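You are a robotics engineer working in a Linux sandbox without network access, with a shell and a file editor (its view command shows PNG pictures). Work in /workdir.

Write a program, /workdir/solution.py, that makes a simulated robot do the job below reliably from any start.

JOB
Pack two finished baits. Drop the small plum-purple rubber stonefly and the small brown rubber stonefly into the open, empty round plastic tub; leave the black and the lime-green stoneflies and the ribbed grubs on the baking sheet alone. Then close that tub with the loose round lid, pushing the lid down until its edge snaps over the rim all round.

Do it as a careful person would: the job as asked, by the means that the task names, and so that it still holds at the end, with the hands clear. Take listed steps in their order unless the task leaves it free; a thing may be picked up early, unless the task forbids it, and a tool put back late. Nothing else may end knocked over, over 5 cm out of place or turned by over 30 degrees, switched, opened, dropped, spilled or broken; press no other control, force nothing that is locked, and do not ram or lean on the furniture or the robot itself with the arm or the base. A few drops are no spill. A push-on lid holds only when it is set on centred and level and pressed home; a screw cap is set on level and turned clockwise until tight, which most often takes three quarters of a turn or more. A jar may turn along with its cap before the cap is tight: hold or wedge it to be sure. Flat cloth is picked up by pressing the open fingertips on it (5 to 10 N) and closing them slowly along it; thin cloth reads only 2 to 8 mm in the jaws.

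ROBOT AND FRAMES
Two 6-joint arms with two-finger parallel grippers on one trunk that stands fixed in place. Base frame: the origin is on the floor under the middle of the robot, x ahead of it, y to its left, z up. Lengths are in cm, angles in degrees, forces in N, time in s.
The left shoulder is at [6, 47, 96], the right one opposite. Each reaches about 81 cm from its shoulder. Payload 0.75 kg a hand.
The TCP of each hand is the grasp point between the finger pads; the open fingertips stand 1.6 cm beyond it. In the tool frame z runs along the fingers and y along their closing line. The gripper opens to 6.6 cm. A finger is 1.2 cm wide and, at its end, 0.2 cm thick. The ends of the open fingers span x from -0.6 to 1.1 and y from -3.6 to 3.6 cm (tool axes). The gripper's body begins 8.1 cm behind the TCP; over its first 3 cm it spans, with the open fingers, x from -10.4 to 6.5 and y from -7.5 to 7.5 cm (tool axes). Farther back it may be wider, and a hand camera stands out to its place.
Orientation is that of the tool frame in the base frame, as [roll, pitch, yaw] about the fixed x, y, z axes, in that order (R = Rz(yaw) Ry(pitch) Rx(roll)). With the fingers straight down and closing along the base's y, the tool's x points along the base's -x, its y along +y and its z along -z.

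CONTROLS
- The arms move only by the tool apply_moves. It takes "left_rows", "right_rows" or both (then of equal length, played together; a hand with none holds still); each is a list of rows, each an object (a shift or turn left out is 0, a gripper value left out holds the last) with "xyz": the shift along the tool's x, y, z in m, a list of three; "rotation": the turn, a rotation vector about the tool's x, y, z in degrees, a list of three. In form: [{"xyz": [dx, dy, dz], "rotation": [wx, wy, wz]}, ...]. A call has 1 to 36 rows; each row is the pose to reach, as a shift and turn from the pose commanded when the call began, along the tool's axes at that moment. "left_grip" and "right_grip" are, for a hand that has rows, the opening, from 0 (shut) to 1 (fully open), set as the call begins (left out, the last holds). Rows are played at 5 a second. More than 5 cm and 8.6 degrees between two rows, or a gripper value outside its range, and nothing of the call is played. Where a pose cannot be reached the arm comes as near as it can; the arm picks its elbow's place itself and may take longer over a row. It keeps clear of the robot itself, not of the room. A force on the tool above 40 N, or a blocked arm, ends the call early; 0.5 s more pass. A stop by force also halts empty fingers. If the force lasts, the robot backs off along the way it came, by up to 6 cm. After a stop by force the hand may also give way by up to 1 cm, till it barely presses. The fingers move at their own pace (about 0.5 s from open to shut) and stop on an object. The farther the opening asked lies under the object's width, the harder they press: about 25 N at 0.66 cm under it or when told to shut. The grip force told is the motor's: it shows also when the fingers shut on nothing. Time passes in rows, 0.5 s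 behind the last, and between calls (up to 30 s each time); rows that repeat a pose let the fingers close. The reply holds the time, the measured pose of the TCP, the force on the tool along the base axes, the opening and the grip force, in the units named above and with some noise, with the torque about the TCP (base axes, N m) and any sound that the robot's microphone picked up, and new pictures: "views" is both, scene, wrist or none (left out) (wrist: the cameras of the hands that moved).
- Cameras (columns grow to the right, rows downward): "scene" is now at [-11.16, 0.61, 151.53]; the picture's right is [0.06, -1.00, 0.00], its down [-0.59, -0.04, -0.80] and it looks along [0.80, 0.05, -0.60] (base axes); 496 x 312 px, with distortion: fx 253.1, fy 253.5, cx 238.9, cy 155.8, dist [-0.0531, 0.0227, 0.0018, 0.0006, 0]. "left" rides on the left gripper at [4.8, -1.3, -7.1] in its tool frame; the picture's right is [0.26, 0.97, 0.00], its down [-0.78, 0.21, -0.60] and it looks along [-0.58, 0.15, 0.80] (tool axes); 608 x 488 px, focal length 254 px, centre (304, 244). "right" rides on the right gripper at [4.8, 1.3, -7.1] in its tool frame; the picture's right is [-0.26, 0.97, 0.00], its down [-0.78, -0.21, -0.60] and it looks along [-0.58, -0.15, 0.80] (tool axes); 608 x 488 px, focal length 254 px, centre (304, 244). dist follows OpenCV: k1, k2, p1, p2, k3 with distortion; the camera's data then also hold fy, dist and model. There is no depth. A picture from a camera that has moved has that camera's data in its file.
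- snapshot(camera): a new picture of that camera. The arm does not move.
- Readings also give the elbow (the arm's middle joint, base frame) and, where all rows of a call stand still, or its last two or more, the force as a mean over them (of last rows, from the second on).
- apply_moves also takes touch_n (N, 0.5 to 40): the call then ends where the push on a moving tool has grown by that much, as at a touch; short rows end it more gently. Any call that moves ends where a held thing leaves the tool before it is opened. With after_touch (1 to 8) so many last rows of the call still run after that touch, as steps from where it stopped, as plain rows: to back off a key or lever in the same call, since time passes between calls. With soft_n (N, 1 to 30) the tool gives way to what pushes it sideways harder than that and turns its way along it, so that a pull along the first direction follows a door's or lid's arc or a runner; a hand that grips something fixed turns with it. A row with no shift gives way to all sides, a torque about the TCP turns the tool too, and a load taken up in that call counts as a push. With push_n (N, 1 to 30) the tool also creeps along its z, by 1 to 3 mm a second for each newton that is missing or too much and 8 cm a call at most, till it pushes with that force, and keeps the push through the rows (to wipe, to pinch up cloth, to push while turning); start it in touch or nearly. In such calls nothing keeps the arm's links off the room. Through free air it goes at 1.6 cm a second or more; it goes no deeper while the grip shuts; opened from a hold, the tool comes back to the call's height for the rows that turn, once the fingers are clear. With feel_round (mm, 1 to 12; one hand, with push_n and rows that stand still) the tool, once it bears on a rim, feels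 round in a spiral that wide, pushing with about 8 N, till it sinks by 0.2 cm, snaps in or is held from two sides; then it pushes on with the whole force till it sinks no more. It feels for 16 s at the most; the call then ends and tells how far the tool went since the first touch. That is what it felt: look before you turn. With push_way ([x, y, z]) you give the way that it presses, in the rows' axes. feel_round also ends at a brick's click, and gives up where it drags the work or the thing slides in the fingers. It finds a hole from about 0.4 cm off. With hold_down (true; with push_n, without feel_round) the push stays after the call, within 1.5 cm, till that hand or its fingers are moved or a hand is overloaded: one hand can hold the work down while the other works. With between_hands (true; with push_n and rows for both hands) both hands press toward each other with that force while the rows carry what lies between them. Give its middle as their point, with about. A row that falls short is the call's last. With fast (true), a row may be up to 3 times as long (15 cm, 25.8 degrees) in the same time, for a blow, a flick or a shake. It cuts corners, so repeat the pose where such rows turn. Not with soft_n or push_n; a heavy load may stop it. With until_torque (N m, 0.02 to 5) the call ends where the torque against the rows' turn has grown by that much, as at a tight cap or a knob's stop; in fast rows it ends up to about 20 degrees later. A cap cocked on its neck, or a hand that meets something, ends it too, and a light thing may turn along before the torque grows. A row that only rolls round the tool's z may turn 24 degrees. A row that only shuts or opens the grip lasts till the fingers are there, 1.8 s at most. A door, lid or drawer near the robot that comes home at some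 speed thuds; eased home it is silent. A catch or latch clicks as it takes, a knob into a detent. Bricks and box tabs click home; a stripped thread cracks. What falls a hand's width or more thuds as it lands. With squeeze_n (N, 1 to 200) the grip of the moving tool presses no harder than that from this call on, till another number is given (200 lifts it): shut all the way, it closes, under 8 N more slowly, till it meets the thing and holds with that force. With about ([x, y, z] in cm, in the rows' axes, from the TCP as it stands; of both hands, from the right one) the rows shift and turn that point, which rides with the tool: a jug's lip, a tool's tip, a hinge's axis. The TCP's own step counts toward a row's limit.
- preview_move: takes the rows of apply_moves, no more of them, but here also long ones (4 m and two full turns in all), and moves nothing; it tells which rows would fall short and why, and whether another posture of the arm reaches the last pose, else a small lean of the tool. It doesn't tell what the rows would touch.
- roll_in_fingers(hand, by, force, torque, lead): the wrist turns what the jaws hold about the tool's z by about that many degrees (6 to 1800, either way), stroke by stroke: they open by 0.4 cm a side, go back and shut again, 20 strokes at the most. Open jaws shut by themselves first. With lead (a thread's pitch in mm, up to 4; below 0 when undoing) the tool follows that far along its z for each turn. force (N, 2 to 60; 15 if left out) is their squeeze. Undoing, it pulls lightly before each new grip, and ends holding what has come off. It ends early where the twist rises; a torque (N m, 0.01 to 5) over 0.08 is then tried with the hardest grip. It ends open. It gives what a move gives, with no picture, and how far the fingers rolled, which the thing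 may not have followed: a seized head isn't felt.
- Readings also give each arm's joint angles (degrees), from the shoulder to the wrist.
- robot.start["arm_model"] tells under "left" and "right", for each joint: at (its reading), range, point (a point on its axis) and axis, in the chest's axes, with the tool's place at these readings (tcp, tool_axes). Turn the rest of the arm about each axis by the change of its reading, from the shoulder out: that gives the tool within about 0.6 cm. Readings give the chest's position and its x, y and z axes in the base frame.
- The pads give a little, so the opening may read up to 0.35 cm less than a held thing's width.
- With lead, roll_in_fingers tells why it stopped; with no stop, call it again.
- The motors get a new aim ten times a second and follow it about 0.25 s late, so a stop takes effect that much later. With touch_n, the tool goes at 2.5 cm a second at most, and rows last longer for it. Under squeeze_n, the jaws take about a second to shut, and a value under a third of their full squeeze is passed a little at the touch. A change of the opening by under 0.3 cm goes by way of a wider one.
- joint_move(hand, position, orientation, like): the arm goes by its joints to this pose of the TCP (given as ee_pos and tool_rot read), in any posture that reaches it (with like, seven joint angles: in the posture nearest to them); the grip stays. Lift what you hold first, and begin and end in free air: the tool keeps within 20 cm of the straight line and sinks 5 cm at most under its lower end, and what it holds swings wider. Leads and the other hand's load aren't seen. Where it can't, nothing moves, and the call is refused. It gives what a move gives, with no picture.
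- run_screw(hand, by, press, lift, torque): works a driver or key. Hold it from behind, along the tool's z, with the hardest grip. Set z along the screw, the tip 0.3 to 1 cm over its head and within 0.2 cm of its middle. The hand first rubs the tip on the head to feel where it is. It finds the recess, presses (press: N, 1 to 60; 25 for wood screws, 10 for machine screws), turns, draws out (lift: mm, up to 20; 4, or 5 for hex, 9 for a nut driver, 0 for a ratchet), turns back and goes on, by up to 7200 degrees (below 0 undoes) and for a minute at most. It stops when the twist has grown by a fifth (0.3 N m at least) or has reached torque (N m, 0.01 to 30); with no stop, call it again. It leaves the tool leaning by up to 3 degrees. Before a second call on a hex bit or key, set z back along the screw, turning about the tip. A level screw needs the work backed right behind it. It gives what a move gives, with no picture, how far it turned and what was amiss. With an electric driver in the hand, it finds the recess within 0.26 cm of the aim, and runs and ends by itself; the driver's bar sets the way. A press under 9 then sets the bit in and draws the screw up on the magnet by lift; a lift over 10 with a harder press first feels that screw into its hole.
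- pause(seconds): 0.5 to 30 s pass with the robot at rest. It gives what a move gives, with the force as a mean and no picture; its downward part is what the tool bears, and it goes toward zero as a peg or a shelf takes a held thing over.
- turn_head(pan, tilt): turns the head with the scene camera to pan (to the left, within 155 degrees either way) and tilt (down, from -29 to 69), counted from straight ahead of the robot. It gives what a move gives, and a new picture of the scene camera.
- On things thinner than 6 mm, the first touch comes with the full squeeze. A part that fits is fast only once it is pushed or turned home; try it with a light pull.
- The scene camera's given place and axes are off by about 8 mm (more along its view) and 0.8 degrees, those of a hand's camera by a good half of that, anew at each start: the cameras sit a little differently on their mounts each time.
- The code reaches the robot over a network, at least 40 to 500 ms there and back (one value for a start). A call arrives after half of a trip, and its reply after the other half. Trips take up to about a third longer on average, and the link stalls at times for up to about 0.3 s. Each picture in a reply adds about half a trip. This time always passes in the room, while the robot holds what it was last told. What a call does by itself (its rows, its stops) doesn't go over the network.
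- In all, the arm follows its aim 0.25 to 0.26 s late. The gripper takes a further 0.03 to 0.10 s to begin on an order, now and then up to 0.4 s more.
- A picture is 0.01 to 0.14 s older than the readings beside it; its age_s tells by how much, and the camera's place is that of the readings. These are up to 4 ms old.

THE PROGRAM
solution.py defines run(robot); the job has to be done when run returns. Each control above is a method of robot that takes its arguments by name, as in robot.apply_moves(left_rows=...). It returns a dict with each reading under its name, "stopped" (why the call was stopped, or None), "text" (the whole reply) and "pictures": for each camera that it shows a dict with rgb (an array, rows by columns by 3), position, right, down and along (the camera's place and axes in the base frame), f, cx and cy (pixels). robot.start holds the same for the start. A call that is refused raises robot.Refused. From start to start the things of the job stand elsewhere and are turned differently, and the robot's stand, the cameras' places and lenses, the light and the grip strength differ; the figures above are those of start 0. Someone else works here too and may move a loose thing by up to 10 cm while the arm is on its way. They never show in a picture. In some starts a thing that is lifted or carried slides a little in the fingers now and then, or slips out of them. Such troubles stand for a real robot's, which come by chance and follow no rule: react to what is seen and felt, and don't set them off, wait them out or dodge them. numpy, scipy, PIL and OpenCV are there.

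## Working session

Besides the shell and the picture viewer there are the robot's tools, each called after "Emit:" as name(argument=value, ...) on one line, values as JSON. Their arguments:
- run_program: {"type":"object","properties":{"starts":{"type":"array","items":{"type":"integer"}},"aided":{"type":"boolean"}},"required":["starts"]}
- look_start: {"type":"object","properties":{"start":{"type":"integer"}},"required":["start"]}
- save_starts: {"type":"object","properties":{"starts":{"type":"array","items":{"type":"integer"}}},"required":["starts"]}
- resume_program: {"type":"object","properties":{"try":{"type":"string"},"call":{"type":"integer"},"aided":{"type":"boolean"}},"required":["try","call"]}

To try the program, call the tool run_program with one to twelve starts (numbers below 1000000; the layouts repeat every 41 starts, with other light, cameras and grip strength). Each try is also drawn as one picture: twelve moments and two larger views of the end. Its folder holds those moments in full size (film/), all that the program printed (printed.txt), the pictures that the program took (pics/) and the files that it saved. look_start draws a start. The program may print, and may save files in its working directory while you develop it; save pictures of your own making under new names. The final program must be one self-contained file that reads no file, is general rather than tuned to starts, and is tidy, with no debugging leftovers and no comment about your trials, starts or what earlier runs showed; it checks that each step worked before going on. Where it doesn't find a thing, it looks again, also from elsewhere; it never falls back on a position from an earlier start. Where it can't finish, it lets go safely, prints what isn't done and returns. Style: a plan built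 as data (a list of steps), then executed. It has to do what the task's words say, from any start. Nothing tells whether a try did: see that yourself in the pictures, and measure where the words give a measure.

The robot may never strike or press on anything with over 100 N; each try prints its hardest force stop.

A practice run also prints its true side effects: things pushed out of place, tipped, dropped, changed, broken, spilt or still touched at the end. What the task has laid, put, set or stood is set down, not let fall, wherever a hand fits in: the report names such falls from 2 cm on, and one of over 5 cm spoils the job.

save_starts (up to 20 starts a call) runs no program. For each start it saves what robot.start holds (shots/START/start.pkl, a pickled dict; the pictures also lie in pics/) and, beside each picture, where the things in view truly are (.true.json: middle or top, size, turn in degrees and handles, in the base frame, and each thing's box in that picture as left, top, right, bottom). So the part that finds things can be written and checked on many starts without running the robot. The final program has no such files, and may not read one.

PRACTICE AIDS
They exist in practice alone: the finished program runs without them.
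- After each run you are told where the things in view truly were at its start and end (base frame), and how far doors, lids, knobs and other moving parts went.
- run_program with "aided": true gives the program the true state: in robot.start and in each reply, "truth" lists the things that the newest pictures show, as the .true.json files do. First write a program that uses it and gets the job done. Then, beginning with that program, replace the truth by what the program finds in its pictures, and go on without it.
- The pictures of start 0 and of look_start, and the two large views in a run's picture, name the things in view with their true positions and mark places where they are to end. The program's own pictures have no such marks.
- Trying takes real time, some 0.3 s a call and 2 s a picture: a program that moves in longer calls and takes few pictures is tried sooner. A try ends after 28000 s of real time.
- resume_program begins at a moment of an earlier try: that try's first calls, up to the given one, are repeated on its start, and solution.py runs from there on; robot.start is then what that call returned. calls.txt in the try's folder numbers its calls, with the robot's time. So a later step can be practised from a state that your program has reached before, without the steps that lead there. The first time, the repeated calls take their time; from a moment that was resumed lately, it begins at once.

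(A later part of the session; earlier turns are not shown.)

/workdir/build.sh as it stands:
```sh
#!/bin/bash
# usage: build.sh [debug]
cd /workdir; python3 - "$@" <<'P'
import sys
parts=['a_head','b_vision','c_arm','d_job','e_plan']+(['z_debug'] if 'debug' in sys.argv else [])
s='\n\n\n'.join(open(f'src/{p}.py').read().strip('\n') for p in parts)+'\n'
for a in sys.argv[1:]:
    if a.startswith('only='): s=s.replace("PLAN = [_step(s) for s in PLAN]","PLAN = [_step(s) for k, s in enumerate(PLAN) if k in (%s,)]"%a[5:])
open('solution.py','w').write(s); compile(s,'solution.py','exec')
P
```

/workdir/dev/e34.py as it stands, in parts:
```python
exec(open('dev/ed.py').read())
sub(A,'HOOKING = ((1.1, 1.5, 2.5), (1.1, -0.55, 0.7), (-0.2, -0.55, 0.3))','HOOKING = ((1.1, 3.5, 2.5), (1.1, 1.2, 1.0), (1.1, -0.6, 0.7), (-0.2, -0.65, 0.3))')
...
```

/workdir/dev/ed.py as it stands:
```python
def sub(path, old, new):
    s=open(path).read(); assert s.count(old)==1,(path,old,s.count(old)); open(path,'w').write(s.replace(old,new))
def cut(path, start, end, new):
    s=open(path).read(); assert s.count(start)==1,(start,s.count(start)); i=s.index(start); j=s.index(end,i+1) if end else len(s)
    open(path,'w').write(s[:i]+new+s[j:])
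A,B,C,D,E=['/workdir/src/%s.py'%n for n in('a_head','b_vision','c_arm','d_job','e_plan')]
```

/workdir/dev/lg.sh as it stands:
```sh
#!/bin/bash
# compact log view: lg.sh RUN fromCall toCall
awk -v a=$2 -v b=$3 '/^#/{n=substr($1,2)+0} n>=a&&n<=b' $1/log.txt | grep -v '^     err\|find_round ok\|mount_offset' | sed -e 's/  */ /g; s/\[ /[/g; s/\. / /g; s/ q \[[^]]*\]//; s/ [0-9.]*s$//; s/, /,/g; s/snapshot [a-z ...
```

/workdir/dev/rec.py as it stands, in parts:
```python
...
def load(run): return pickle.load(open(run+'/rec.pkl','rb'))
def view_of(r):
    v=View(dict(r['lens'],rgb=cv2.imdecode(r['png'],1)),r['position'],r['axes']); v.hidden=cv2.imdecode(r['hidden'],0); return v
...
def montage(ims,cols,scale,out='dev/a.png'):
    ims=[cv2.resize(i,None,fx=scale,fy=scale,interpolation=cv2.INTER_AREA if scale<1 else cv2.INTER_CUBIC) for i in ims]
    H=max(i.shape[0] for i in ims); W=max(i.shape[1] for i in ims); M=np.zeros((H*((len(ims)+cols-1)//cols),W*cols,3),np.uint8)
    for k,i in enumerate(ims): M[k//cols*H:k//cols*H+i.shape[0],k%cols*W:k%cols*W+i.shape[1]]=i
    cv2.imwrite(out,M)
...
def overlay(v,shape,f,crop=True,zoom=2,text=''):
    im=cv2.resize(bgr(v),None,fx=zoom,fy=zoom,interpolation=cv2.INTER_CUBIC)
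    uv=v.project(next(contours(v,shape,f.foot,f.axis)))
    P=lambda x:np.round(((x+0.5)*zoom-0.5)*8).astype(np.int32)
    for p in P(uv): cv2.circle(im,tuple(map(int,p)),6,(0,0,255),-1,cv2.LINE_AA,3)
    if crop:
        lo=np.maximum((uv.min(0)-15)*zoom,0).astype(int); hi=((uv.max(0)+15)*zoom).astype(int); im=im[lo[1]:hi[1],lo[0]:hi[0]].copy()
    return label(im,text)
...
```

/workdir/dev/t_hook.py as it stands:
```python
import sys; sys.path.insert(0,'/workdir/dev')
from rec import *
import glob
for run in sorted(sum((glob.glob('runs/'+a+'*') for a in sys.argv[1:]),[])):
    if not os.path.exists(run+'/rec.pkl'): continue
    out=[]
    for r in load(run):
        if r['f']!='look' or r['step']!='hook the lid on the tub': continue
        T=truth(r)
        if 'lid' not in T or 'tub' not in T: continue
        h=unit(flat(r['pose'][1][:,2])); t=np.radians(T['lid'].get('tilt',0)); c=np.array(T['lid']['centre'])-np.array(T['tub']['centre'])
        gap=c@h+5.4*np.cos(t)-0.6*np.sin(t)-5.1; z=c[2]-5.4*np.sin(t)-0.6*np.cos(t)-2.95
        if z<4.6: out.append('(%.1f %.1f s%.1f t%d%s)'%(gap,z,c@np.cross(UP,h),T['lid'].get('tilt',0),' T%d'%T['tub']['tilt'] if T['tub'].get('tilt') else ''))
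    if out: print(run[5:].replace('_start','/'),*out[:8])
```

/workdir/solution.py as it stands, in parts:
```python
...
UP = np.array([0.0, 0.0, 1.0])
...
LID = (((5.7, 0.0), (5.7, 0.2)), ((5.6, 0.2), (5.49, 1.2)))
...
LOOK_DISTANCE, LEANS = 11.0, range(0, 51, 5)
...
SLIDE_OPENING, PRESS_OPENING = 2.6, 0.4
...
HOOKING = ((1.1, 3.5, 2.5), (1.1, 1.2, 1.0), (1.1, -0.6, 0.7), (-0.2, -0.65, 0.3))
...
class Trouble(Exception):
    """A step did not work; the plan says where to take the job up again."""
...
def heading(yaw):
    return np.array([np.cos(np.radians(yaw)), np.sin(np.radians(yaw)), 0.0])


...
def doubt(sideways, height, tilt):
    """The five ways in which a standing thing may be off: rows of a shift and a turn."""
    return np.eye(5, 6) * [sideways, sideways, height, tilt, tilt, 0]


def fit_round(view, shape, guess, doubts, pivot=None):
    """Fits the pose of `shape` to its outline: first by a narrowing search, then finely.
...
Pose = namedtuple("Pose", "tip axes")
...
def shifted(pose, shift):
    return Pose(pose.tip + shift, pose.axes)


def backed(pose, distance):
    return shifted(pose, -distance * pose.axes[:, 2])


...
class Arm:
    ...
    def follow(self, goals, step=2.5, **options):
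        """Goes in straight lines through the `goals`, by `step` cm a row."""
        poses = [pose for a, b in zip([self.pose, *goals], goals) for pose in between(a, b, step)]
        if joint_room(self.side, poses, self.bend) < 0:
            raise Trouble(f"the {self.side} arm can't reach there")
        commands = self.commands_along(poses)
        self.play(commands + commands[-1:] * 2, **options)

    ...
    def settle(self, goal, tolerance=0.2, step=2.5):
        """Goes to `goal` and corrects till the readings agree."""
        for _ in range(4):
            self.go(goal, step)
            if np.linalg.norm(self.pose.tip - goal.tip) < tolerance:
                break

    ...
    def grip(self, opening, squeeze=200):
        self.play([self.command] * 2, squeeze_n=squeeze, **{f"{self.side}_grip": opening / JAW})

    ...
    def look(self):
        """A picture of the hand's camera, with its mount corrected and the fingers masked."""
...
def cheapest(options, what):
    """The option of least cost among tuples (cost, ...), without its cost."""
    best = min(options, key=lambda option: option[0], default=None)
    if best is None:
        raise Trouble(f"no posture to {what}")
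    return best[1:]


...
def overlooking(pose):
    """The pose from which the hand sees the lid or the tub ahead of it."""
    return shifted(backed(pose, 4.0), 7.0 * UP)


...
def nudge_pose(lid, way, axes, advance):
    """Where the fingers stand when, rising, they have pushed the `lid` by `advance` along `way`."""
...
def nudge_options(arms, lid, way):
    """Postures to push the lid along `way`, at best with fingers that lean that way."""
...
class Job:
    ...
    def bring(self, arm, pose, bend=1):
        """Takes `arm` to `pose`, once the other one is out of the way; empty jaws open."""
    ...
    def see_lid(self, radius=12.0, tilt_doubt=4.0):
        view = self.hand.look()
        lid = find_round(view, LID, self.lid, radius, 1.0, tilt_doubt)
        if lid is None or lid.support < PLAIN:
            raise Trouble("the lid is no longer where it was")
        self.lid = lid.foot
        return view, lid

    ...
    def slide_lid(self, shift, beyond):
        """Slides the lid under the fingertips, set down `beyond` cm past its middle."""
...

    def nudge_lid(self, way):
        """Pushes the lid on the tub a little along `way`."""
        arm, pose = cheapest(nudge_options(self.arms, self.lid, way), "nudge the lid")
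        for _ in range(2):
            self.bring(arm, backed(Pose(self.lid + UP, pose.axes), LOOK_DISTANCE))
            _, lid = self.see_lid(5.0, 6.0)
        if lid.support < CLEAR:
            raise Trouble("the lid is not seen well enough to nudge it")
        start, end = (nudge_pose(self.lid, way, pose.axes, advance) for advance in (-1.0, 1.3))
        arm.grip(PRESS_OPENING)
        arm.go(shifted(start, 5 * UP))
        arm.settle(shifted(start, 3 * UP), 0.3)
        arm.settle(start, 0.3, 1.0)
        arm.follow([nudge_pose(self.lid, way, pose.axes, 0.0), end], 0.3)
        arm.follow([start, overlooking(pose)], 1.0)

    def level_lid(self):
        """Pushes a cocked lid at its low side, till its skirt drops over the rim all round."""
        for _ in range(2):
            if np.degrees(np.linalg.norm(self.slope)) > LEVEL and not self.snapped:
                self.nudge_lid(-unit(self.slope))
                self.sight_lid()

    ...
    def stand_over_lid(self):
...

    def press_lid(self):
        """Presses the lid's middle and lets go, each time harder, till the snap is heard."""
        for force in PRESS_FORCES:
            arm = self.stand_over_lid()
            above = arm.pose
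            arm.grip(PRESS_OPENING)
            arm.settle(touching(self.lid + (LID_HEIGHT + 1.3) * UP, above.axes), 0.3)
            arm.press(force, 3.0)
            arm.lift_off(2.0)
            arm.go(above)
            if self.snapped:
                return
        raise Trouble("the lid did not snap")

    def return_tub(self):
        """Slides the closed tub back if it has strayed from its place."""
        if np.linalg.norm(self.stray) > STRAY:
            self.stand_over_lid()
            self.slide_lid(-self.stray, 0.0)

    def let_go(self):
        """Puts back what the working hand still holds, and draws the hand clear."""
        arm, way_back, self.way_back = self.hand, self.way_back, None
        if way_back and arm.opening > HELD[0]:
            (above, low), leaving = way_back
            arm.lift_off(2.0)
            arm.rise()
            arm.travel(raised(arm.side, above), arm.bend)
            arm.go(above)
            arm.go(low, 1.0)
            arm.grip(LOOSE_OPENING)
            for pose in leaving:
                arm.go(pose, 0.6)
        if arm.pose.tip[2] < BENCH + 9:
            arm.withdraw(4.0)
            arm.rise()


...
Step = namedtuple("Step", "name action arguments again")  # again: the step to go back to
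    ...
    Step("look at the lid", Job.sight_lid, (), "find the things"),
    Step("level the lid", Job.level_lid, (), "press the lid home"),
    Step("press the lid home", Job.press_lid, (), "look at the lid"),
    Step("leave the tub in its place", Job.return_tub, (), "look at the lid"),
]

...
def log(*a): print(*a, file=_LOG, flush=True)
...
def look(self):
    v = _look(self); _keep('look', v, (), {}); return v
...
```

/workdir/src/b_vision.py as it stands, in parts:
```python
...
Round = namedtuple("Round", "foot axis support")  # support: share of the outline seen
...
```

Emit:
run_program(starts=[104,106,107,108,109,110], aided=true)

```text
start 104: the program ran to its end; ended at 567 s after 211 calls; force stops 0; side effects: tub tipped; tub was pushed out of place; tub is still touched; tub/cap is still touched; picture: runs/067_start104/film.png
truly, at the start (base frame, cm): plum stonefly middle [49.3, 17.0, 94.3], turned -63.0 degrees; bait tub middle [32.9, 13.9, 97.0], turned -152.0 degrees; brown stonefly middle [35.6, 38.8, 94.3], turned -107.0 degrees; tub lid middle [42.0, 0.0, 94.6], turned -90.0 degrees; jug cap middle [61.9, 22.0, 101.2], turned -90.0 degrees; hook drawer middle [43.6, 15.4, 83.5], slid to 0.0 (shut 0.0, open 30.0); tub lid middle [62.9, 19.7, 99.9], turned -90.0 degrees; tool drawer middle [43.6, -27.4, 83.5], slid to 0.0 (shut 0.0, open 30.0); plastisol puck middle [62.9, 19.7, 96.7], turned -90.0 degrees; bait tub middle [62.9, 19.7, 97.4], turned -90.0 degrees; spare measuring cup middle [42.0, -85.4, 99.8], turned 10.0 degrees
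truly, at the end (base frame, cm): plum stonefly middle [49.3, 17.0, 94.3], turned -63.0 degrees; bait tub middle [18.5, 10.3, 86.1], turned -47.0 degrees; brown stonefly middle [35.6, 38.8, 94.3], turned -107.0 degrees; tool drawer middle [43.6, -27.4, 83.5], slid to 0.0 (shut 0.0, open 30.0); chartreuse colorant bottle middle [56.0, -77.0, 100.3], turned -90.0 degrees; jug cap middle [61.9, 22.0, 101.2], turned -90.0 degrees; spare measuring cup middle [42.0, -85.4, 99.8], turned 10.0 degrees
truly, parts that move: hook drawer slides from 0 (shut) to 300 (open) mm: 0 at the start, 0 to 0 on the way, -0 at the end; tool drawer slides from 0 (shut) to 300 (open) mm: 0 at the start, 0 to 0 on the way, 0 at the end
press the lid home: the lid did not snap
level the lid: the lid does not lie on the tub
press the lid home: the lid is no longer where it was
look at the lid: the lid does not lie on the tub
find the things: the tub, the lid or the bench's edge is not to be seen
find the things: the tub, the lid or the bench's edge is not to be seen
find the things: the tub, the lid or the bench's edge is not to be seen
find the things: the tub, the lid or the bench's edge is not to be seen
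find the things: the tub, the lid or the bench's edge is not to be seen
not done: find the things, slide the lid near the edge, slide the lid over the edge, pinch the lid, hook the lid on the tub, let the lid down, look at the lid, level the lid, press the lid home, leave the tub in its place

start 106: the program ran to its end; ended at 215 s after 107 calls; force stops 0; side effects: none; picture: runs/067_start106/film.png
truly, at the start (base frame, cm): plum stonefly middle [36.9, -6.8, 94.3], turned 129.0 degrees; bait tub middle [45.2, -7.5, 97.0], turned 93.0 degrees; brown stonefly middle [44.4, 14.3, 94.3], turned -133.0 degrees; tub lid middle [42.0, -25.0, 94.6], turned -90.0 degrees; hook drawer middle [43.6, -9.6, 83.5], slid to 0.0 (shut 0.0, open 30.0); jug cap middle [61.9, -3.0, 101.2], turned -90.0 degrees; tub lid middle [62.9, -5.3, 99.9], turned -90.0 degrees; plastisol puck middle [62.9, -5.3, 96.7], turned -90.0 degrees; bait tub middle [62.9, -5.3, 97.4], turned -90.0 degrees
truly, at the end (base frame, cm): plum stonefly middle [36.9, -6.8, 94.3], turned 129.0 degrees; bait tub middle [43.8, -16.5, 97.0], turned 91.0 degrees; tool drawer middle [43.6, -52.4, 83.5], slid to 0.0 (shut 0.0, open 30.0); tub lid middle [43.8, -16.5, 99.6], turned -96.0 degrees; olive grub middle [66.6, -32.1, 94.9], turned -88.0 degrees
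truly, parts that move: hook drawer slides from 0 (shut) to 300 (open) mm: 0 at the start, 0 to 0 on the way, 0 at the end; tool drawer slides from 0 (shut) to 300 (open) mm: 0 at the start, 0 to 0 on the way, 0 at the end
let the lid down: the left arm can't reach there
done

start 107: the program ran to its end; ended at 152 s after 81 calls; force stops 0; side effects: none; picture: runs/067_start107/film.png
truly, at the start (base frame, cm): plum stonefly middle [36.2, 27.8, 94.3], turned -111.0 degrees; bait tub middle [35.7, 11.5, 97.0], turned -36.0 degrees; brown stonefly middle [29.6, 30.0, 94.3], turned -79.0 degrees; jug cap middle [61.9, 17.0, 101.2], turned -90.0 degrees; tool drawer middle [43.6, -32.4, 83.5], slid to 0.0 (shut 0.0, open 30.0); tub lid middle [62.9, 14.7, 99.9], turned -90.0 degrees; plastisol puck middle [62.9, 14.7, 96.7], turned -90.0 degrees; bait tub middle [62.9, 14.7, 97.4], turned -90.0 degrees; hook drawer middle [43.6, 10.4, 83.5], slid to 0.0 (shut 0.0, open 30.0); tub lid middle [42.0, -5.0, 94.6], turned -90.0 degrees; chartreuse bottle cap middle [56.0, -82.0, 108.0], turned -90.0 degrees
truly, at the end (base frame, cm): plum stonefly middle [36.2, 27.8, 94.3], turned -111.0 degrees; bait tub middle [34.4, 12.0, 97.0], turned -32.0 degrees; brown stonefly middle [29.6, 30.0, 94.3], turned -79.0 degrees; tool drawer middle [43.6, -32.4, 83.5], slid to 0.0 (shut 0.0, open 30.0); tub lid middle [34.4, 12.0, 99.6], turned -81.0 degrees; chartreuse bottle cap middle [56.0, -82.0, 108.0], turned -90.0 degrees
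truly, parts that move: tool drawer slides from 0 (shut) to 300 (open) mm: 0 at the start, 0 to 0 on the way, 0 at the end; hook drawer slides from 0 (shut) to 300 (open) mm: 0 at the start, 0 to 0 on the way, 0 at the end
done

start 108: the program ran to its end; ended at 152 s after 78 calls; force stops 0; side effects: none; picture: runs/067_start108/film.png
truly, at the start (base frame, cm): bait tub middle [40.3, -1.7, 97.0], turned -90.0 degrees; brown stonefly middle [46.2, 15.4, 94.3], turned -10.0 degrees; tool drawer middle [48.6, -47.4, 83.5], slid to 0.0 (shut 0.0, open 30.0); tub lid middle [47.0, -20.0, 94.6], turned -90.0 degrees
truly, at the end (base frame, cm): plum stonefly middle [51.2, 8.3, 94.3], turned 128.0 degrees; bait tub middle [39.7, -1.0, 97.0], turned -92.0 degrees; brown stonefly middle [46.2, 15.4, 94.3], turned -10.0 degrees; tool drawer middle [48.6, -47.4, 83.5], slid to 0.0 (shut 0.0, open 30.0)
truly, parts that move: tool drawer slides from 0 (shut) to 300 (open) mm: 0 at the start, 0 to 0 on the way, 0 at the end; hook drawer slides from 0 (shut) to 300 (open) mm: 0 at the start, 0 to 0 on the way, 0 at the end
done

start 109: the program ran to its end; ended at 184 s after 96 calls; force stops 0; side effects: none; picture: runs/067_start109/film.png
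truly, at the start (base frame, cm): plum stonefly middle [40.5, 23.2, 94.3], turned 141.0 degrees; bait tub middle [36.7, 6.9, 97.0], turned 118.0 degrees; tool drawer middle [48.6, -37.4, 83.5], slid to 0.0 (shut 0.0, open 30.0); tub lid middle [47.0, -10.0, 94.6], turned -90.0 degrees; jug cap middle [66.9, 12.0, 101.2], turned -90.0 degrees; hook drawer middle [48.6, 5.4, 83.5], slid to 0.0 (shut 0.0, open 30.0); tub lid middle [67.9, 9.7, 99.9], turned -90.0 degrees; plastisol puck middle [67.9, 9.7, 96.7], turned -90.0 degrees; bait tub middle [67.9, 9.7, 97.4], turned -90.0 degrees
truly, at the end (base frame, cm): plum stonefly middle [40.5, 23.2, 94.3], turned 141.0 degrees; bait tub middle [36.2, 5.8, 97.0], turned 119.0 degrees; brown stonefly middle [47.2, 5.8, 94.3], turned -86.0 degrees; tool drawer middle [48.6, -37.4, 83.5], slid to 0.0 (shut 0.0, open 30.0)
truly, parts that move: tool drawer slides from 0 (shut) to 300 (open) mm: 0 at the start, 0 to 0 on the way, 0 at the end; hook drawer slides from 0 (shut) to 300 (open) mm: 0 at the start, 0 to 0 on the way, 0 at the end
done

start 110: the program ran to its end; ended at 161 s after 78 calls; force stops 0; side effects: none; picture: runs/067_start110/film.png
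truly, at the start (base frame, cm): plum stonefly middle [48.7, 15.3, 94.3], turned -64.0 degrees; bait tub middle [35.9, -5.9, 97.0], turned 61.0 degrees; tub lid middle [42.0, -25.0, 94.6], turned -90.0 degrees; hook drawer middle [43.6, -9.6, 83.5], slid to 0.0 (shut 0.0, open 30.0); jug cap middle [61.9, -3.0, 101.2], turned -90.0 degrees; tub lid middle [62.9, -5.3, 99.9], turned -90.0 degrees; plastisol puck middle [62.9, -5.3, 96.7], turned -90.0 degrees; bait tub middle [62.9, -5.3, 97.4], turned -90.0 degrees; amber grub middle [65.3, -23.8, 94.9]
truly, at the end (base frame, cm): plum stonefly middle [48.7, 15.3, 94.3], turned -64.0 degrees; bait tub middle [34.1, -6.1, 97.0], turned 63.0 degrees; brown stonefly middle [47.2, -8.0, 94.3], turned 119.0 degrees; tool drawer middle [43.6, -52.4, 83.5], slid to 0.0 (shut 0.0, open 30.0); tub lid middle [34.1, -6.1, 99.6], turned -88.0 degrees
truly, parts that move: hook drawer slides from 0 (shut) to 300 (open) mm: 0 at the start, 0 to 0 on the way, 0 at the end; tool drawer slides from 0 (shut) to 300 (open) mm: 0 at the start, 0 to 0 on the way, 0 at the end
done
```

```bash
cd /workdir; python3 dev/sum.py runs/067* | cut -c1-420; python3 dev/t_hook.py 067
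```

```text
067_start104 t464 op0.72 0.7,0.7,3.1/8 m0.8 [5.8 4.7] stray [-0.2 0.9] 1.5,1.4,3.1/11 m3.8 [5.4 0.8] stray [-2.6 0.6] 1.0,1.4,3.1/10 m5.9 [5. 4.9] stray [-4.2 -0.6] P P P <press the lid : the lid did not snap> 1.2,1.5,3.1/10 m6.1 [6. 6.8] stray [-5.1 0.2] 1.0,1.2,3.1/9 m7.3 [6. 6.3] stray [-6.1 -1.7] <level the lid: the lid does not lie on the tub> <press the lid : the lid is no longer where it was> <look at the li: 
067_start106 t214 op0.77 <let the lid do: the left arm can't reach there> 0.5,0.2,3.0/6 m0.5 [5. 2.5] stray [0.3 0.4] 0.0,-0.1,2.7/0 m1.3 [-0.6 0.1] stray [-1.1 -0.5] SNAP P done
067_start107 t152 op0.75 0.0,0.0,2.7/0 m1.3 [0.4 -1.7] stray [-1.1 1.2] SNAP P done
067_start108 t152 op0.72 0.0,0.3,2.7/0 m0.6 [-0.5 0.1] stray [-0.4 0.4] SNAP P done
067_start109 t184 op0.78 0.2,0.3,3.0/6 m0.2 [2.2 5.1] stray [0. 0.] 0.0,-0.1,2.7/0 m1.3 [-0.5 -0. ] stray [-0.4 -1.6] SNAP P done
067_start110 t161 op0.77 0.0,-0.2,2.7/0 m1.8 [-1. 0.2] stray [-0.9 0. ] SNAP P done
067/104 (0.1 3.1 s-0.8 t22) (0.8 1.2 s-0.3 t21) (0.9 -0.6 s-0.2 t21) (0.2 -0.1 s1.1 t21)
067/106 (0.6 3.0 s0.2 t23) (1.0 1.1 s0.1 t22) (0.9 -0.6 s0.2 t21) (0.7 -0.5 s1.0 t22)
067/107 (0.1 2.3 s-0.3 t23) (1.0 1.1 s-0.3 t21) (1.0 -0.8 s-0.4 t22) (0.8 -0.1 s-1.2 t21)
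067/108 (1.0 3.6 s-0.2 t21) (1.0 1.4 s-0.1 t21) (1.0 -0.5 s-0.1 t21) (0.8 -0.2 s0.9 t21)
067/109 (0.9 3.6 s-0.0 t21) (1.0 1.4 s0.0 t21) (1.0 -0.6 s0.0 t21) (0.5 -0.3 s1.0 t22)
067/110 (-5.2 4.4 s1.6 t39) (1.5 3.5 s0.8 t22) (1.2 1.1 s0.3 t22) (1.0 -0.9 s0.3 t22) (0.5 -0.6 s-1.0 t22)
```

```bash
cd /workdir; W=150 dev/lg.sh runs/067_start104 66 90 | sed 's/pl\[[^]]*\] y[-0-9]* //; s/br\[[^]]*\] y[-0-9]* //' | grep -v "^ fit.*sup 0.[0-2]"; grep -A3 "^#8[0-3] " runs/067_start104/log.txt | grep -o "^#[0-9]*\| q .*\|err.*" | tr '\n' ' '; echo; grep -B14 "can't reach" runs/067_start106/log.txt | grep "^#\|!!" | cut -c1-170
```

```text
#66 l r6 tip [22.74 20.45 107.77] op 6.58
 fit [33.55 17.16 97.44] axis [8.4 3.4] sup 0.90
 fit [33.54 17.16 97.45] axis [8.4 3.4] sup 0.90
 fit [33.52 17.16 97.45] axis [8.4 3.4] sup 0.90
 SLOPE [5.8 4.7] stray [-0.2 0.9]
== level the lid
#67 l r2 tip [22.71 20.09 110.71] op 6.58
#68 l jm tip [33.43 17.1 111.52] op 6.58
#69 l r4 tip [33.53 17.21 109.56] op 6.58
#70 S tub[32.2,14.3,97.0] t0 lid[32.9,15.0,100.1] t8
 fit [31.17 14.71 98.39] axis [-1.2 1.6] sup 0.49
 fit [31.33 14.39 99.73] axis [8.3 7.9] sup 0.61
 fit [31.55 14.33 96.82] axis [4.7 5.3] sup 0.51
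 fit [31.34 14.4 99.73] axis [8.1 8 ] sup 0.61
#71 l r5 tip [31.16 14.41 111.84] op 6.58
#72 S tub[32.2,14.3,97.0] t0 lid[32.9,15.0,100.1] t8
 fit [31.18 14.21 99.28] axis [3.1 1.6] sup 0.70
#73 l r2 left 0.06 tip [31.08 14.31 111.88] op 0.36
#74 l r8 tip [37.4 19.02 103.38] op 0.36
#75 l r4 tip [37.2 19.21 100.89] op 0.36
#76 l r4 tip [37.19 19.14 101.28] op 0.36
#77 l r6 tip [37.18 19.15 98.12] op 0.36
#78 l r13 tip [35.32 17.55 98.85] op 0.36
#79 l r17 tip [39.85 22.44 108.42] op 0.36
#80 l r2 tip [39.95 22.37 111.38] op 0.36
#81 l jm tip [22.72 19.85 111.48] op 0.36
#82 l r5 tip [22.61 20.26 107.77] op 0.36
#83 l r2 left 1.0 tip [22.59 20.22 107.62] op 6.58
#84 l r6 tip [22.67 20.25 101.98] op 6.58
#85 S tub[29.5,12.1,97.0] t0 lid[31.0,13.5,100.1] t11
#86 l r6 tip [22.96 20.52 107.78] op 6.58
 fit [35.67 15.91 97.78] axis [15.8 -2.3] sup 0.40
 fit [32.33 16.84 97.53] axis [5.3 -1 ] sup 0.47
 fit [31.23 16.84 98.12] axis [8.1 -0.5] sup 0.51
 SLOPE [5.4 0.8] stray [-2.6 0.6]
#87 l r2 tip [22.96 20.29 110.85] op 6.58
#88 l jm tip [31.11 16.8 111.53] op 6.58
#89 l r4 tip [31.26 16.85 110.11] op 6.58
#90 S tub[29.5,12.1,97.0] t0 lid[31.0,13.5,100.1] t11
 fit [29.11 12.87 99.66] axis [7.8 9.5] sup 0.39
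 fit [29.26 12.91 99.76] axis [10.5 9.3] sup 0.63
 fit [29.35 13.09 98.2 ] axis [-2.5 -0.3] sup 0.53
 fit [29.27 12.93 99.77] axis [10.6 9.3] sup 0.61
 fit [29.45 13.33 96.97] axis [-0.2 1.6] sup 0.44
#80  q [-35.  15.  56.  -0. 109. -59.] #81  q [-96. -29. 130.  71.  73. 175.] #82  q [ -96.  -28.  137. -107.  -71.  -14.] err [-0.14 -0.02 -0.02] [-0.   0.2  0.1] #83  q [ -96.  -28.  137. -106.  -71.  -14.] #84  q [ -96.  -22.  145. -101.  -67.  -28.] err [-0.08 -0.02  0.19] [-0.2  0.2 -0. ] #85 
#58 t116 l r2 {'left_grip': 0.5454545454545455} tip [ 43.3  -14.19 103.68] op 3.63  q [-65.  38.  71. -68. -26. -23.]
#59 t118 l r8  tip [ 41.78 -13.93 102.57] op 3.63  q [ -66.   38.   57. -134.  -35.   41.]
#60 t120 l r6  tip [ 41.04 -13.34 102.04] op 3.63  q [ -66.   39.   54. -144.  -41.   51.]
#61 t122 l r6  tip [ 40.57 -12.75 101.9 ] op 3.63  q [ -66.   40.   48. -151.  -49.   57.]
#62 t124 l r6  tip [ 39.82 -12.03 101.57] op 3.63  q [ -66.   42.   44. -156.  -57.   61.]
#63 t126 l r8  tip [ 38.56 -10.83 101.26] op 3.63  q [ -67.   40.   45. -158.  -61.   62.]
!! TROUBLE the left arm can't reach there
```

```bash
cd /workdir; cat > dev/e35.py <<'P'
exec(open('dev/ed.py').read())
cut(D,'    def nudge_lid(self, way):','    def level_lid','''    def nudge_lid(self, way):
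        """Pushes the lid on the tub a little along `way`, after a close look at that edge."""
        arm, pose = cheapest(nudge_options(self.arms, self.lid, way), "nudge the lid")
        for _ in range(2):
            self.bring(arm, backed(Pose(self.lid + UP, pose.axes), LOOK_DISTANCE))
            _, lid = self.see_lid(5.0, 6.0)
        arm.grip(PRESS_OPENING)
        for height in (6.0, 3.0):
            arm.settle(shifted(nudge_pose(lid.foot, way, pose.axes, -1.0), height * UP), 0.4)
            lid = fit_round(arm.look(), LID, lid, doubt(0.6, 0.6, 3.0))
        if lid.support < 0.25:
            raise Trouble("the lid's edge is not to be seen")
        start, touch, end = (nudge_pose(lid.foot, way, pose.axes, advance)
                             for advance in (-1.0, 0.0, 1.3))
        arm.settle(shifted(start, 2.5 * UP), 0.3)
        arm.settle(start, 0.3, 1.0)
        arm.follow([touch, end], 0.3)
        arm.follow([start, overlooking(pose)], 1.0)

''')
cut(D,'    def return_tub(self):','    def let_go','')
sub(D,'''    def press_lid(self):''','''    def return_tub(self):
        """Slides the tub back by its lid if it has strayed from its place."""
        if np.linalg.norm(self.stray) > STRAY:
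            self.stand_over_lid()
            self.slide_lid(-self.stray, 0.0)
            self.stray = np.zeros(3)

    def press_lid(self):''')
sub(E,'''    Step("level the lid", Job.level_lid, (), "press the lid home"),
    Step("press the lid home", Job.press_lid, (), "look at the lid"),
    Step("leave the tub in its place", Job.return_tub, (), "look at the lid"),
''','''    Step("level the lid", Job.level_lid, (), "keep the tub in its place"),
    Step("keep the tub in its place", Job.return_tub, (), "press the lid home"),
    Step("press the lid home", Job.press_lid, (), "look at the lid"),
''')
P
python3 dev/e35.py; cat > dev/cock.py <<'P'
_hp = hook_pose; _R = np.random.default_rng(); _a = _R.choice([-1, 1]) * _R.uniform(60, 100); log('COCK', _a)
def hook_pose(side, tub, yaw, held, stage):
    p = _hp(side, tub, yaw, held, stage)
    if stage is HOOKING[3]: p = shifted(p, 0.6 * heading(yaw) + 1.3 * heading(yaw + 90 * (1 if side == 'left' else -1)) + 0.8 * UP)
    return p
STRAY = 1.2
P
./build.sh debug only=0,6,7,8,9,10,11,12,13,14; cat dev/cock.py >> solution.py
```

```text
(no output)
```

Emit:
run_program(starts=[104,90,111,123,124], aided=true)

```text
start 104: the program ran to its end; ended at 602 s after 277 calls; force stops 0; side effects: none; picture: runs/068_start104/film.png
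truly, at the start (base frame, cm): plum stonefly middle [49.3, 17.0, 94.3], turned -63.0 degrees; bait tub middle [32.9, 13.9, 97.0], turned -152.0 degrees; brown stonefly middle [35.6, 38.8, 94.3], turned -107.0 degrees; tub lid middle [42.0, 0.0, 94.6], turned -90.0 degrees; jug cap middle [61.9, 22.0, 101.2], turned -90.0 degrees; hook drawer middle [43.6, 15.4, 83.5], slid to 0.0 (shut 0.0, open 30.0); tub lid middle [62.9, 19.7, 99.9], turned -90.0 degrees; tool drawer middle [43.6, -27.4, 83.5], slid to 0.0 (shut 0.0, open 30.0); plastisol puck middle [62.9, 19.7, 96.7], turned -90.0 degrees; bait tub middle [62.9, 19.7, 97.4], turned -90.0 degrees; spare measuring cup middle [42.0, -85.4, 99.8], turned 10.0 degrees
truly, at the end (base frame, cm): plum stonefly middle [49.3, 17.0, 94.3], turned -63.0 degrees; bait tub middle [32.9, 14.1, 97.0], turned -154.0 degrees; tub lid middle [32.9, 14.2, 99.7], turned -75.0 degrees; chartreuse bottle cap middle [56.0, -77.0, 108.0], turned -90.0 degrees; tool drawer middle [43.6, -27.4, 83.5], slid to 0.0 (shut 0.0, open 30.0); chartreuse colorant bottle middle [56.0, -77.0, 100.3], turned -90.0 degrees; jug cap middle [61.9, 22.0, 101.2], turned -90.0 degrees; spare measuring cup middle [42.0, -85.4, 99.8], turned 10.0 degrees
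truly, parts that move: hook drawer slides from 0 (shut) to 300 (open) mm: 0 at the start, 0 to 0 on the way, 0 at the end; tool drawer slides from 0 (shut) to 300 (open) mm: 0 at the start, 0 to 0 on the way, 0 at the end
level the lid: the lid's edge is not to be seen
press the lid home: the lid did not snap
level the lid: the lid's edge is not to be seen
press the lid home: the lid did not snap
level the lid: the lid's edge is not to be seen
press the lid home: the lid did not snap
level the lid: the lid's edge is not to be seen
done

start 90: the program ran to its end; ended at 257 s after 128 calls; force stops 0; side effects: none; picture: runs/068_start90/film.png
truly, at the start (base frame, cm): plum stonefly middle [52.8, 20.7, 94.3], turned 42.0 degrees; bait tub middle [50.9, 1.5, 97.0], turned -153.0 degrees; brown stonefly middle [39.9, 12.0, 94.3], turned -160.0 degrees; tub lid middle [52.0, -15.0, 94.6], turned -90.0 degrees
truly, at the end (base frame, cm): bait tub middle [49.9, 2.7, 97.0], turned -155.0 degrees; brown stonefly middle [39.9, 12.0, 94.3], turned -160.0 degrees; tool drawer middle [53.6, -42.4, 83.5], slid to 0.0 (shut 0.0, open 30.0)
truly, parts that move: tool drawer slides from 0 (shut) to 300 (open) mm: 0 at the start, 0 to 0 on the way, 0 at the end; hook drawer slides from 0 (shut) to 300 (open) mm: 0 at the start, 0 to 0 on the way, 0 at the end
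done

start 111: the program ran to its end; ended at 332 s after 169 calls; force stops 0; side effects: none; picture: runs/068_start111/film.png
truly, at the start (base frame, cm): plum stonefly middle [48.1, 13.9, 94.3], turned -23.0 degrees; bait tub middle [44.8, 5.8, 97.0], turned 179.0 degrees; brown stonefly middle [44.2, 24.5, 94.3], turned -173.0 degrees; tool drawer middle [48.6, -37.4, 83.5], slid to 0.0 (shut 0.0, open 30.0); jug cap middle [66.9, 12.0, 101.2], turned -90.0 degrees; hook drawer middle [48.6, 5.4, 83.5], slid to 0.0 (shut 0.0, open 30.0); tub lid middle [47.0, -10.0, 94.6], turned -90.0 degrees
truly, at the end (base frame, cm): plum stonefly middle [53.7, 5.9, 94.3], turned -16.0 degrees; bait tub middle [44.1, 5.1, 97.0], turned 179.0 degrees; tool drawer middle [48.6, -37.4, 83.5], slid to 0.0 (shut 0.0, open 30.0)
truly, parts that move: tool drawer slides from 0 (shut) to 300 (open) mm: 0 at the start, 0 to 0 on the way, 0 at the end; hook drawer slides from 0 (shut) to 300 (open) mm: 0 at the start, 0 to 0 on the way, 0 at the end
level the lid: the left arm can't reach there
press the lid home: the lid did not snap
done

start 123: the program ran to its end; ended at 368 s after 175 calls; force stops 0; side effects: none; picture: runs/068_start123/film.png
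truly, at the start (base frame, cm): plum stonefly middle [54.7, 14.6, 94.3], turned 140.0 degrees; bait tub middle [46.1, 1.4, 97.0], turned 109.0 degrees; brown stonefly middle [36.6, 15.2, 94.3], turned 14.0 degrees; jug cap middle [67.1, 20.4, 101.2], turned -45.0 degrees; tub lid middle [69.4, 19.5, 99.9], turned -45.0 degrees
truly, at the end (base frame, cm): plum stonefly middle [54.7, 14.6, 94.3], turned 140.0 degrees; bait tub middle [45.5, 1.4, 97.0], turned 110.0 degrees
truly, parts that move: hook drawer slides from 0 (shut) to 300 (open) mm: 0 at the start, 0 to 0 on the way, 0 at the end; tool drawer slides from 0 (shut) to 300 (open) mm: 0 at the start, 0 to 0 on the way, 0 at the end
level the lid: the lid's edge is not to be seen
press the lid home: the lid did not snap
done

start 124: the program ran to its end; ended at 506 s after 296 calls; force stops 0; side effects: none; picture: runs/068_start124/film.png
truly, at the start (base frame, cm): plum stonefly middle [48.0, 14.9, 94.3], turned 144.0 degrees; bait tub middle [32.2, 14.1, 97.0], turned 81.0 degrees; brown stonefly middle [45.3, 20.6, 94.3], turned -118.0 degrees; jug cap middle [61.9, 17.0, 101.2], turned -90.0 degrees; tub lid middle [42.0, -5.0, 94.6], turned -90.0 degrees; tool drawer middle [43.6, -32.4, 83.5], slid to 0.0 (shut 0.0, open 30.0); tub lid middle [62.9, 14.7, 99.9], turned -90.0 degrees; hook drawer middle [43.6, 10.4, 83.5], slid to 0.0 (shut 0.0, open 30.0); plastisol puck middle [62.9, 14.7, 96.7], turned -90.0 degrees; bait tub middle [62.9, 14.7, 97.4], turned -90.0 degrees; chartreuse bottle cap middle [56.0, -82.0, 108.0], turned -90.0 degrees
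truly, at the end (base frame, cm): bait tub middle [31.0, 14.8, 97.0], turned 83.0 degrees; tub lid middle [31.8, 14.9, 100.1], turned -67.0 degrees; tool drawer middle [43.6, -32.4, 83.5], slid to 0.0 (shut 0.0, open 30.0); chartreuse bottle cap middle [56.0, -82.0, 108.0], turned -90.0 degrees
truly, parts that move: tool drawer slides from 0 (shut) to 300 (open) mm: 0 at the start, 0 to 0 on the way, 0 at the end; hook drawer slides from 0 (shut) to 300 (open) mm: 0 at the start, 0 to 0 on the way, 0 at the end
level the lid: the lid's edge is not to be seen
press the lid home: the lid did not snap
level the lid: the lid's edge is not to be seen
press the lid home: the lid did not snap
level the lid: the lid's edge is not to be seen
press the lid home: the lid did not snap
level the lid: the lid's edge is not to be seen
press the lid home: the lid did not snap
level the lid: the lid's edge is not to be seen
not done: level the lid, keep the tub in its place, press the lid home
```

```bash
cd /workdir; python3 dev/sum.py runs/068* | cut -c1-420
```

```text
068_start104 t602 op0.65 0.5,0.5,3.1/8 m0.8 [5.9 4.5] stray [-0.4 0.9] <level the lid: the lid's edge is not to be seen> P P P <press the lid : the lid did not snap> 0.7,0.2,3.1/7 m1.8 [6.4 2.2] stray [-0.7 1.5] <level the lid: the lid's edge is not to be seen> P P P <press the lid : the lid did not snap> 0.6,0.2,3.0/6 m0.9 [6.2 0.6] stray [-0.3 0.8] <level the lid: the lid's edge is not to be seen> P P P <press the 
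068_start111 t332 op0.74 0.6,1.3,3.1/9 m0.3 [2.6 6.9] stray [0.3 1.7] <level the lid: the left arm can't reach there> P P P <press the lid : the lid did not snap> 0.5,1.2,3.1/8 m1.2 [2.6 6.7] stray [0. 0.6] 0.0,-0.1,2.7/0 m1.6 [-0.1 -1.1] stray [-0.3 -1.2] SNAP P done
068_start123 t368 op0.69 1.1,0.3,3.1/8 m0.0 [8. 2.7] stray [0.7 0.5] 0.8,0.0,3.1/7 m0.2 [7.2 1.5] stray [0.3 0.1] <level the lid: the lid's edge is not to be seen> P P P <press the lid : the lid did not snap> 0.9,0.1,3.1/7 m0.4 [7.4 1.9] stray [0.1 0.2] 0.2,-0.1,2.7/0 m0.5 [0.3 0.2] stray [-0.5 -0.2] P SNAP done
068_start124 t506 op0.66 1.0,0.4,3.1/9 m0.0 [8.1 2.5] stray [0.8 0.7] <level the lid: the lid's edge is not to be seen> P P P <press the lid : the lid did not snap> 1.0,0.1,3.1/8 m0.9 [7.9 0.2] stray [0.5 1.2] <level the lid: the lid's edge is not to be seen> P P P <press the lid : the lid did not snap> 0.9,0.1,3.1/7 m0.8 [7.5 0. ] stray [0. 0.3] <level the lid: the lid's edge is not to be seen> P P P <press the lid 
068_start90 t257 op0.72 1.1,-1.2,3.1/10 m0.1 [6.1 -7. ] stray [0.8 -1. ] 0.7,-0.9,3.1/9 m0.9 [5.5 -5.8] stray [0.1 0. ] 0.2,-0.3,2.6/0 m1.3 [-0.4 0.4] stray [-0.7 0.8] P SNAP done
```

```bash
cd /workdir; python3 - <<'P'
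import sys; sys.path.insert(0,'/workdir/dev')
from rec import *
ims=[]
for run in ('runs/068_start124','runs/068_start123','runs/068_start90'):
    R=[r for r in load(run) if r['f']=='fit_round' and r['step']=='level the lid' and r['opening']<1][:2]
    for r in R:
        v=view_of(r); f=Round(*r['out']); print(run,r['n'],r['args'][1][0],f.foot,np.degrees(f.axis[:2]),r['pose'][0])
        ims.append(overlay(v,LID,f,crop=False,zoom=1,text='%.2f'%f.support))
montage(ims,3,0.7)
P
grep -B7 "can't reach" runs/068_start111/log.txt | cut -c1-150
```

```text
runs/068_start124 74 [32.32 13.4  99.3 ] [32.54 13.83 99.63] [8.74 5.41] [ 39.56  15.76 104.05]
runs/068_start124 76 [32.54 13.83 99.63] [32.58 13.95 99.7 ] [8.62 5.55] [ 39.93  16.21 101.66]
runs/068_start123 73 [47.2   2.73 97.63] [47.26  2.81 97.71] [ 5.23 -4.51] [ 55.     5.44 102.33]
runs/068_start123 75 [47.26  2.81 97.71] [46.95  2.71 97.64] [ 5.42 -4.64] [55.3   5.48 99.79]
runs/068_start90 76 [51.51 -0.03 99.39] [51.82 -0.55 99.78] [ 8.49 -7.96] [ 56.26  -5.73 104.39]
runs/068_start90 78 [51.82 -0.55 99.78] [51.92 -0.52 99.53] [ 8.19 -6.08] [ 56.73  -6.36 101.94]
     err [-0.04  0.08 -0.13] [ 0.2 -0.  -0.1]
#69 snapshot left pl[48.1, 13.9, 94.3] y-23 tub[44.5, 5.9, 97.0] t0 br[44.2, 24.5, 94.3] y-173 lid[45.1, 7.2, 100.1] t9
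    mount_offset (array([ 0.68,  0.06, -0.6 ]), np.float32(0.586507)) 0.2s
    fit_round [44.9   6.59 99.76] axis [3.9 9.6] sup 0.97 0.4s
    find_round ok 0.4s
#70 t146 l r2  tip [ 42.11  14.54 109.85] op 6.61  q [-35.  22.  51. -18.  99.  58.]
#71 t147 l jm  tip [ 41.05  13.74 109.86] op 6.61  q [-36.  22.  51. -17.  99.  56.]
!! TROUBLE the left arm can't reach there
```

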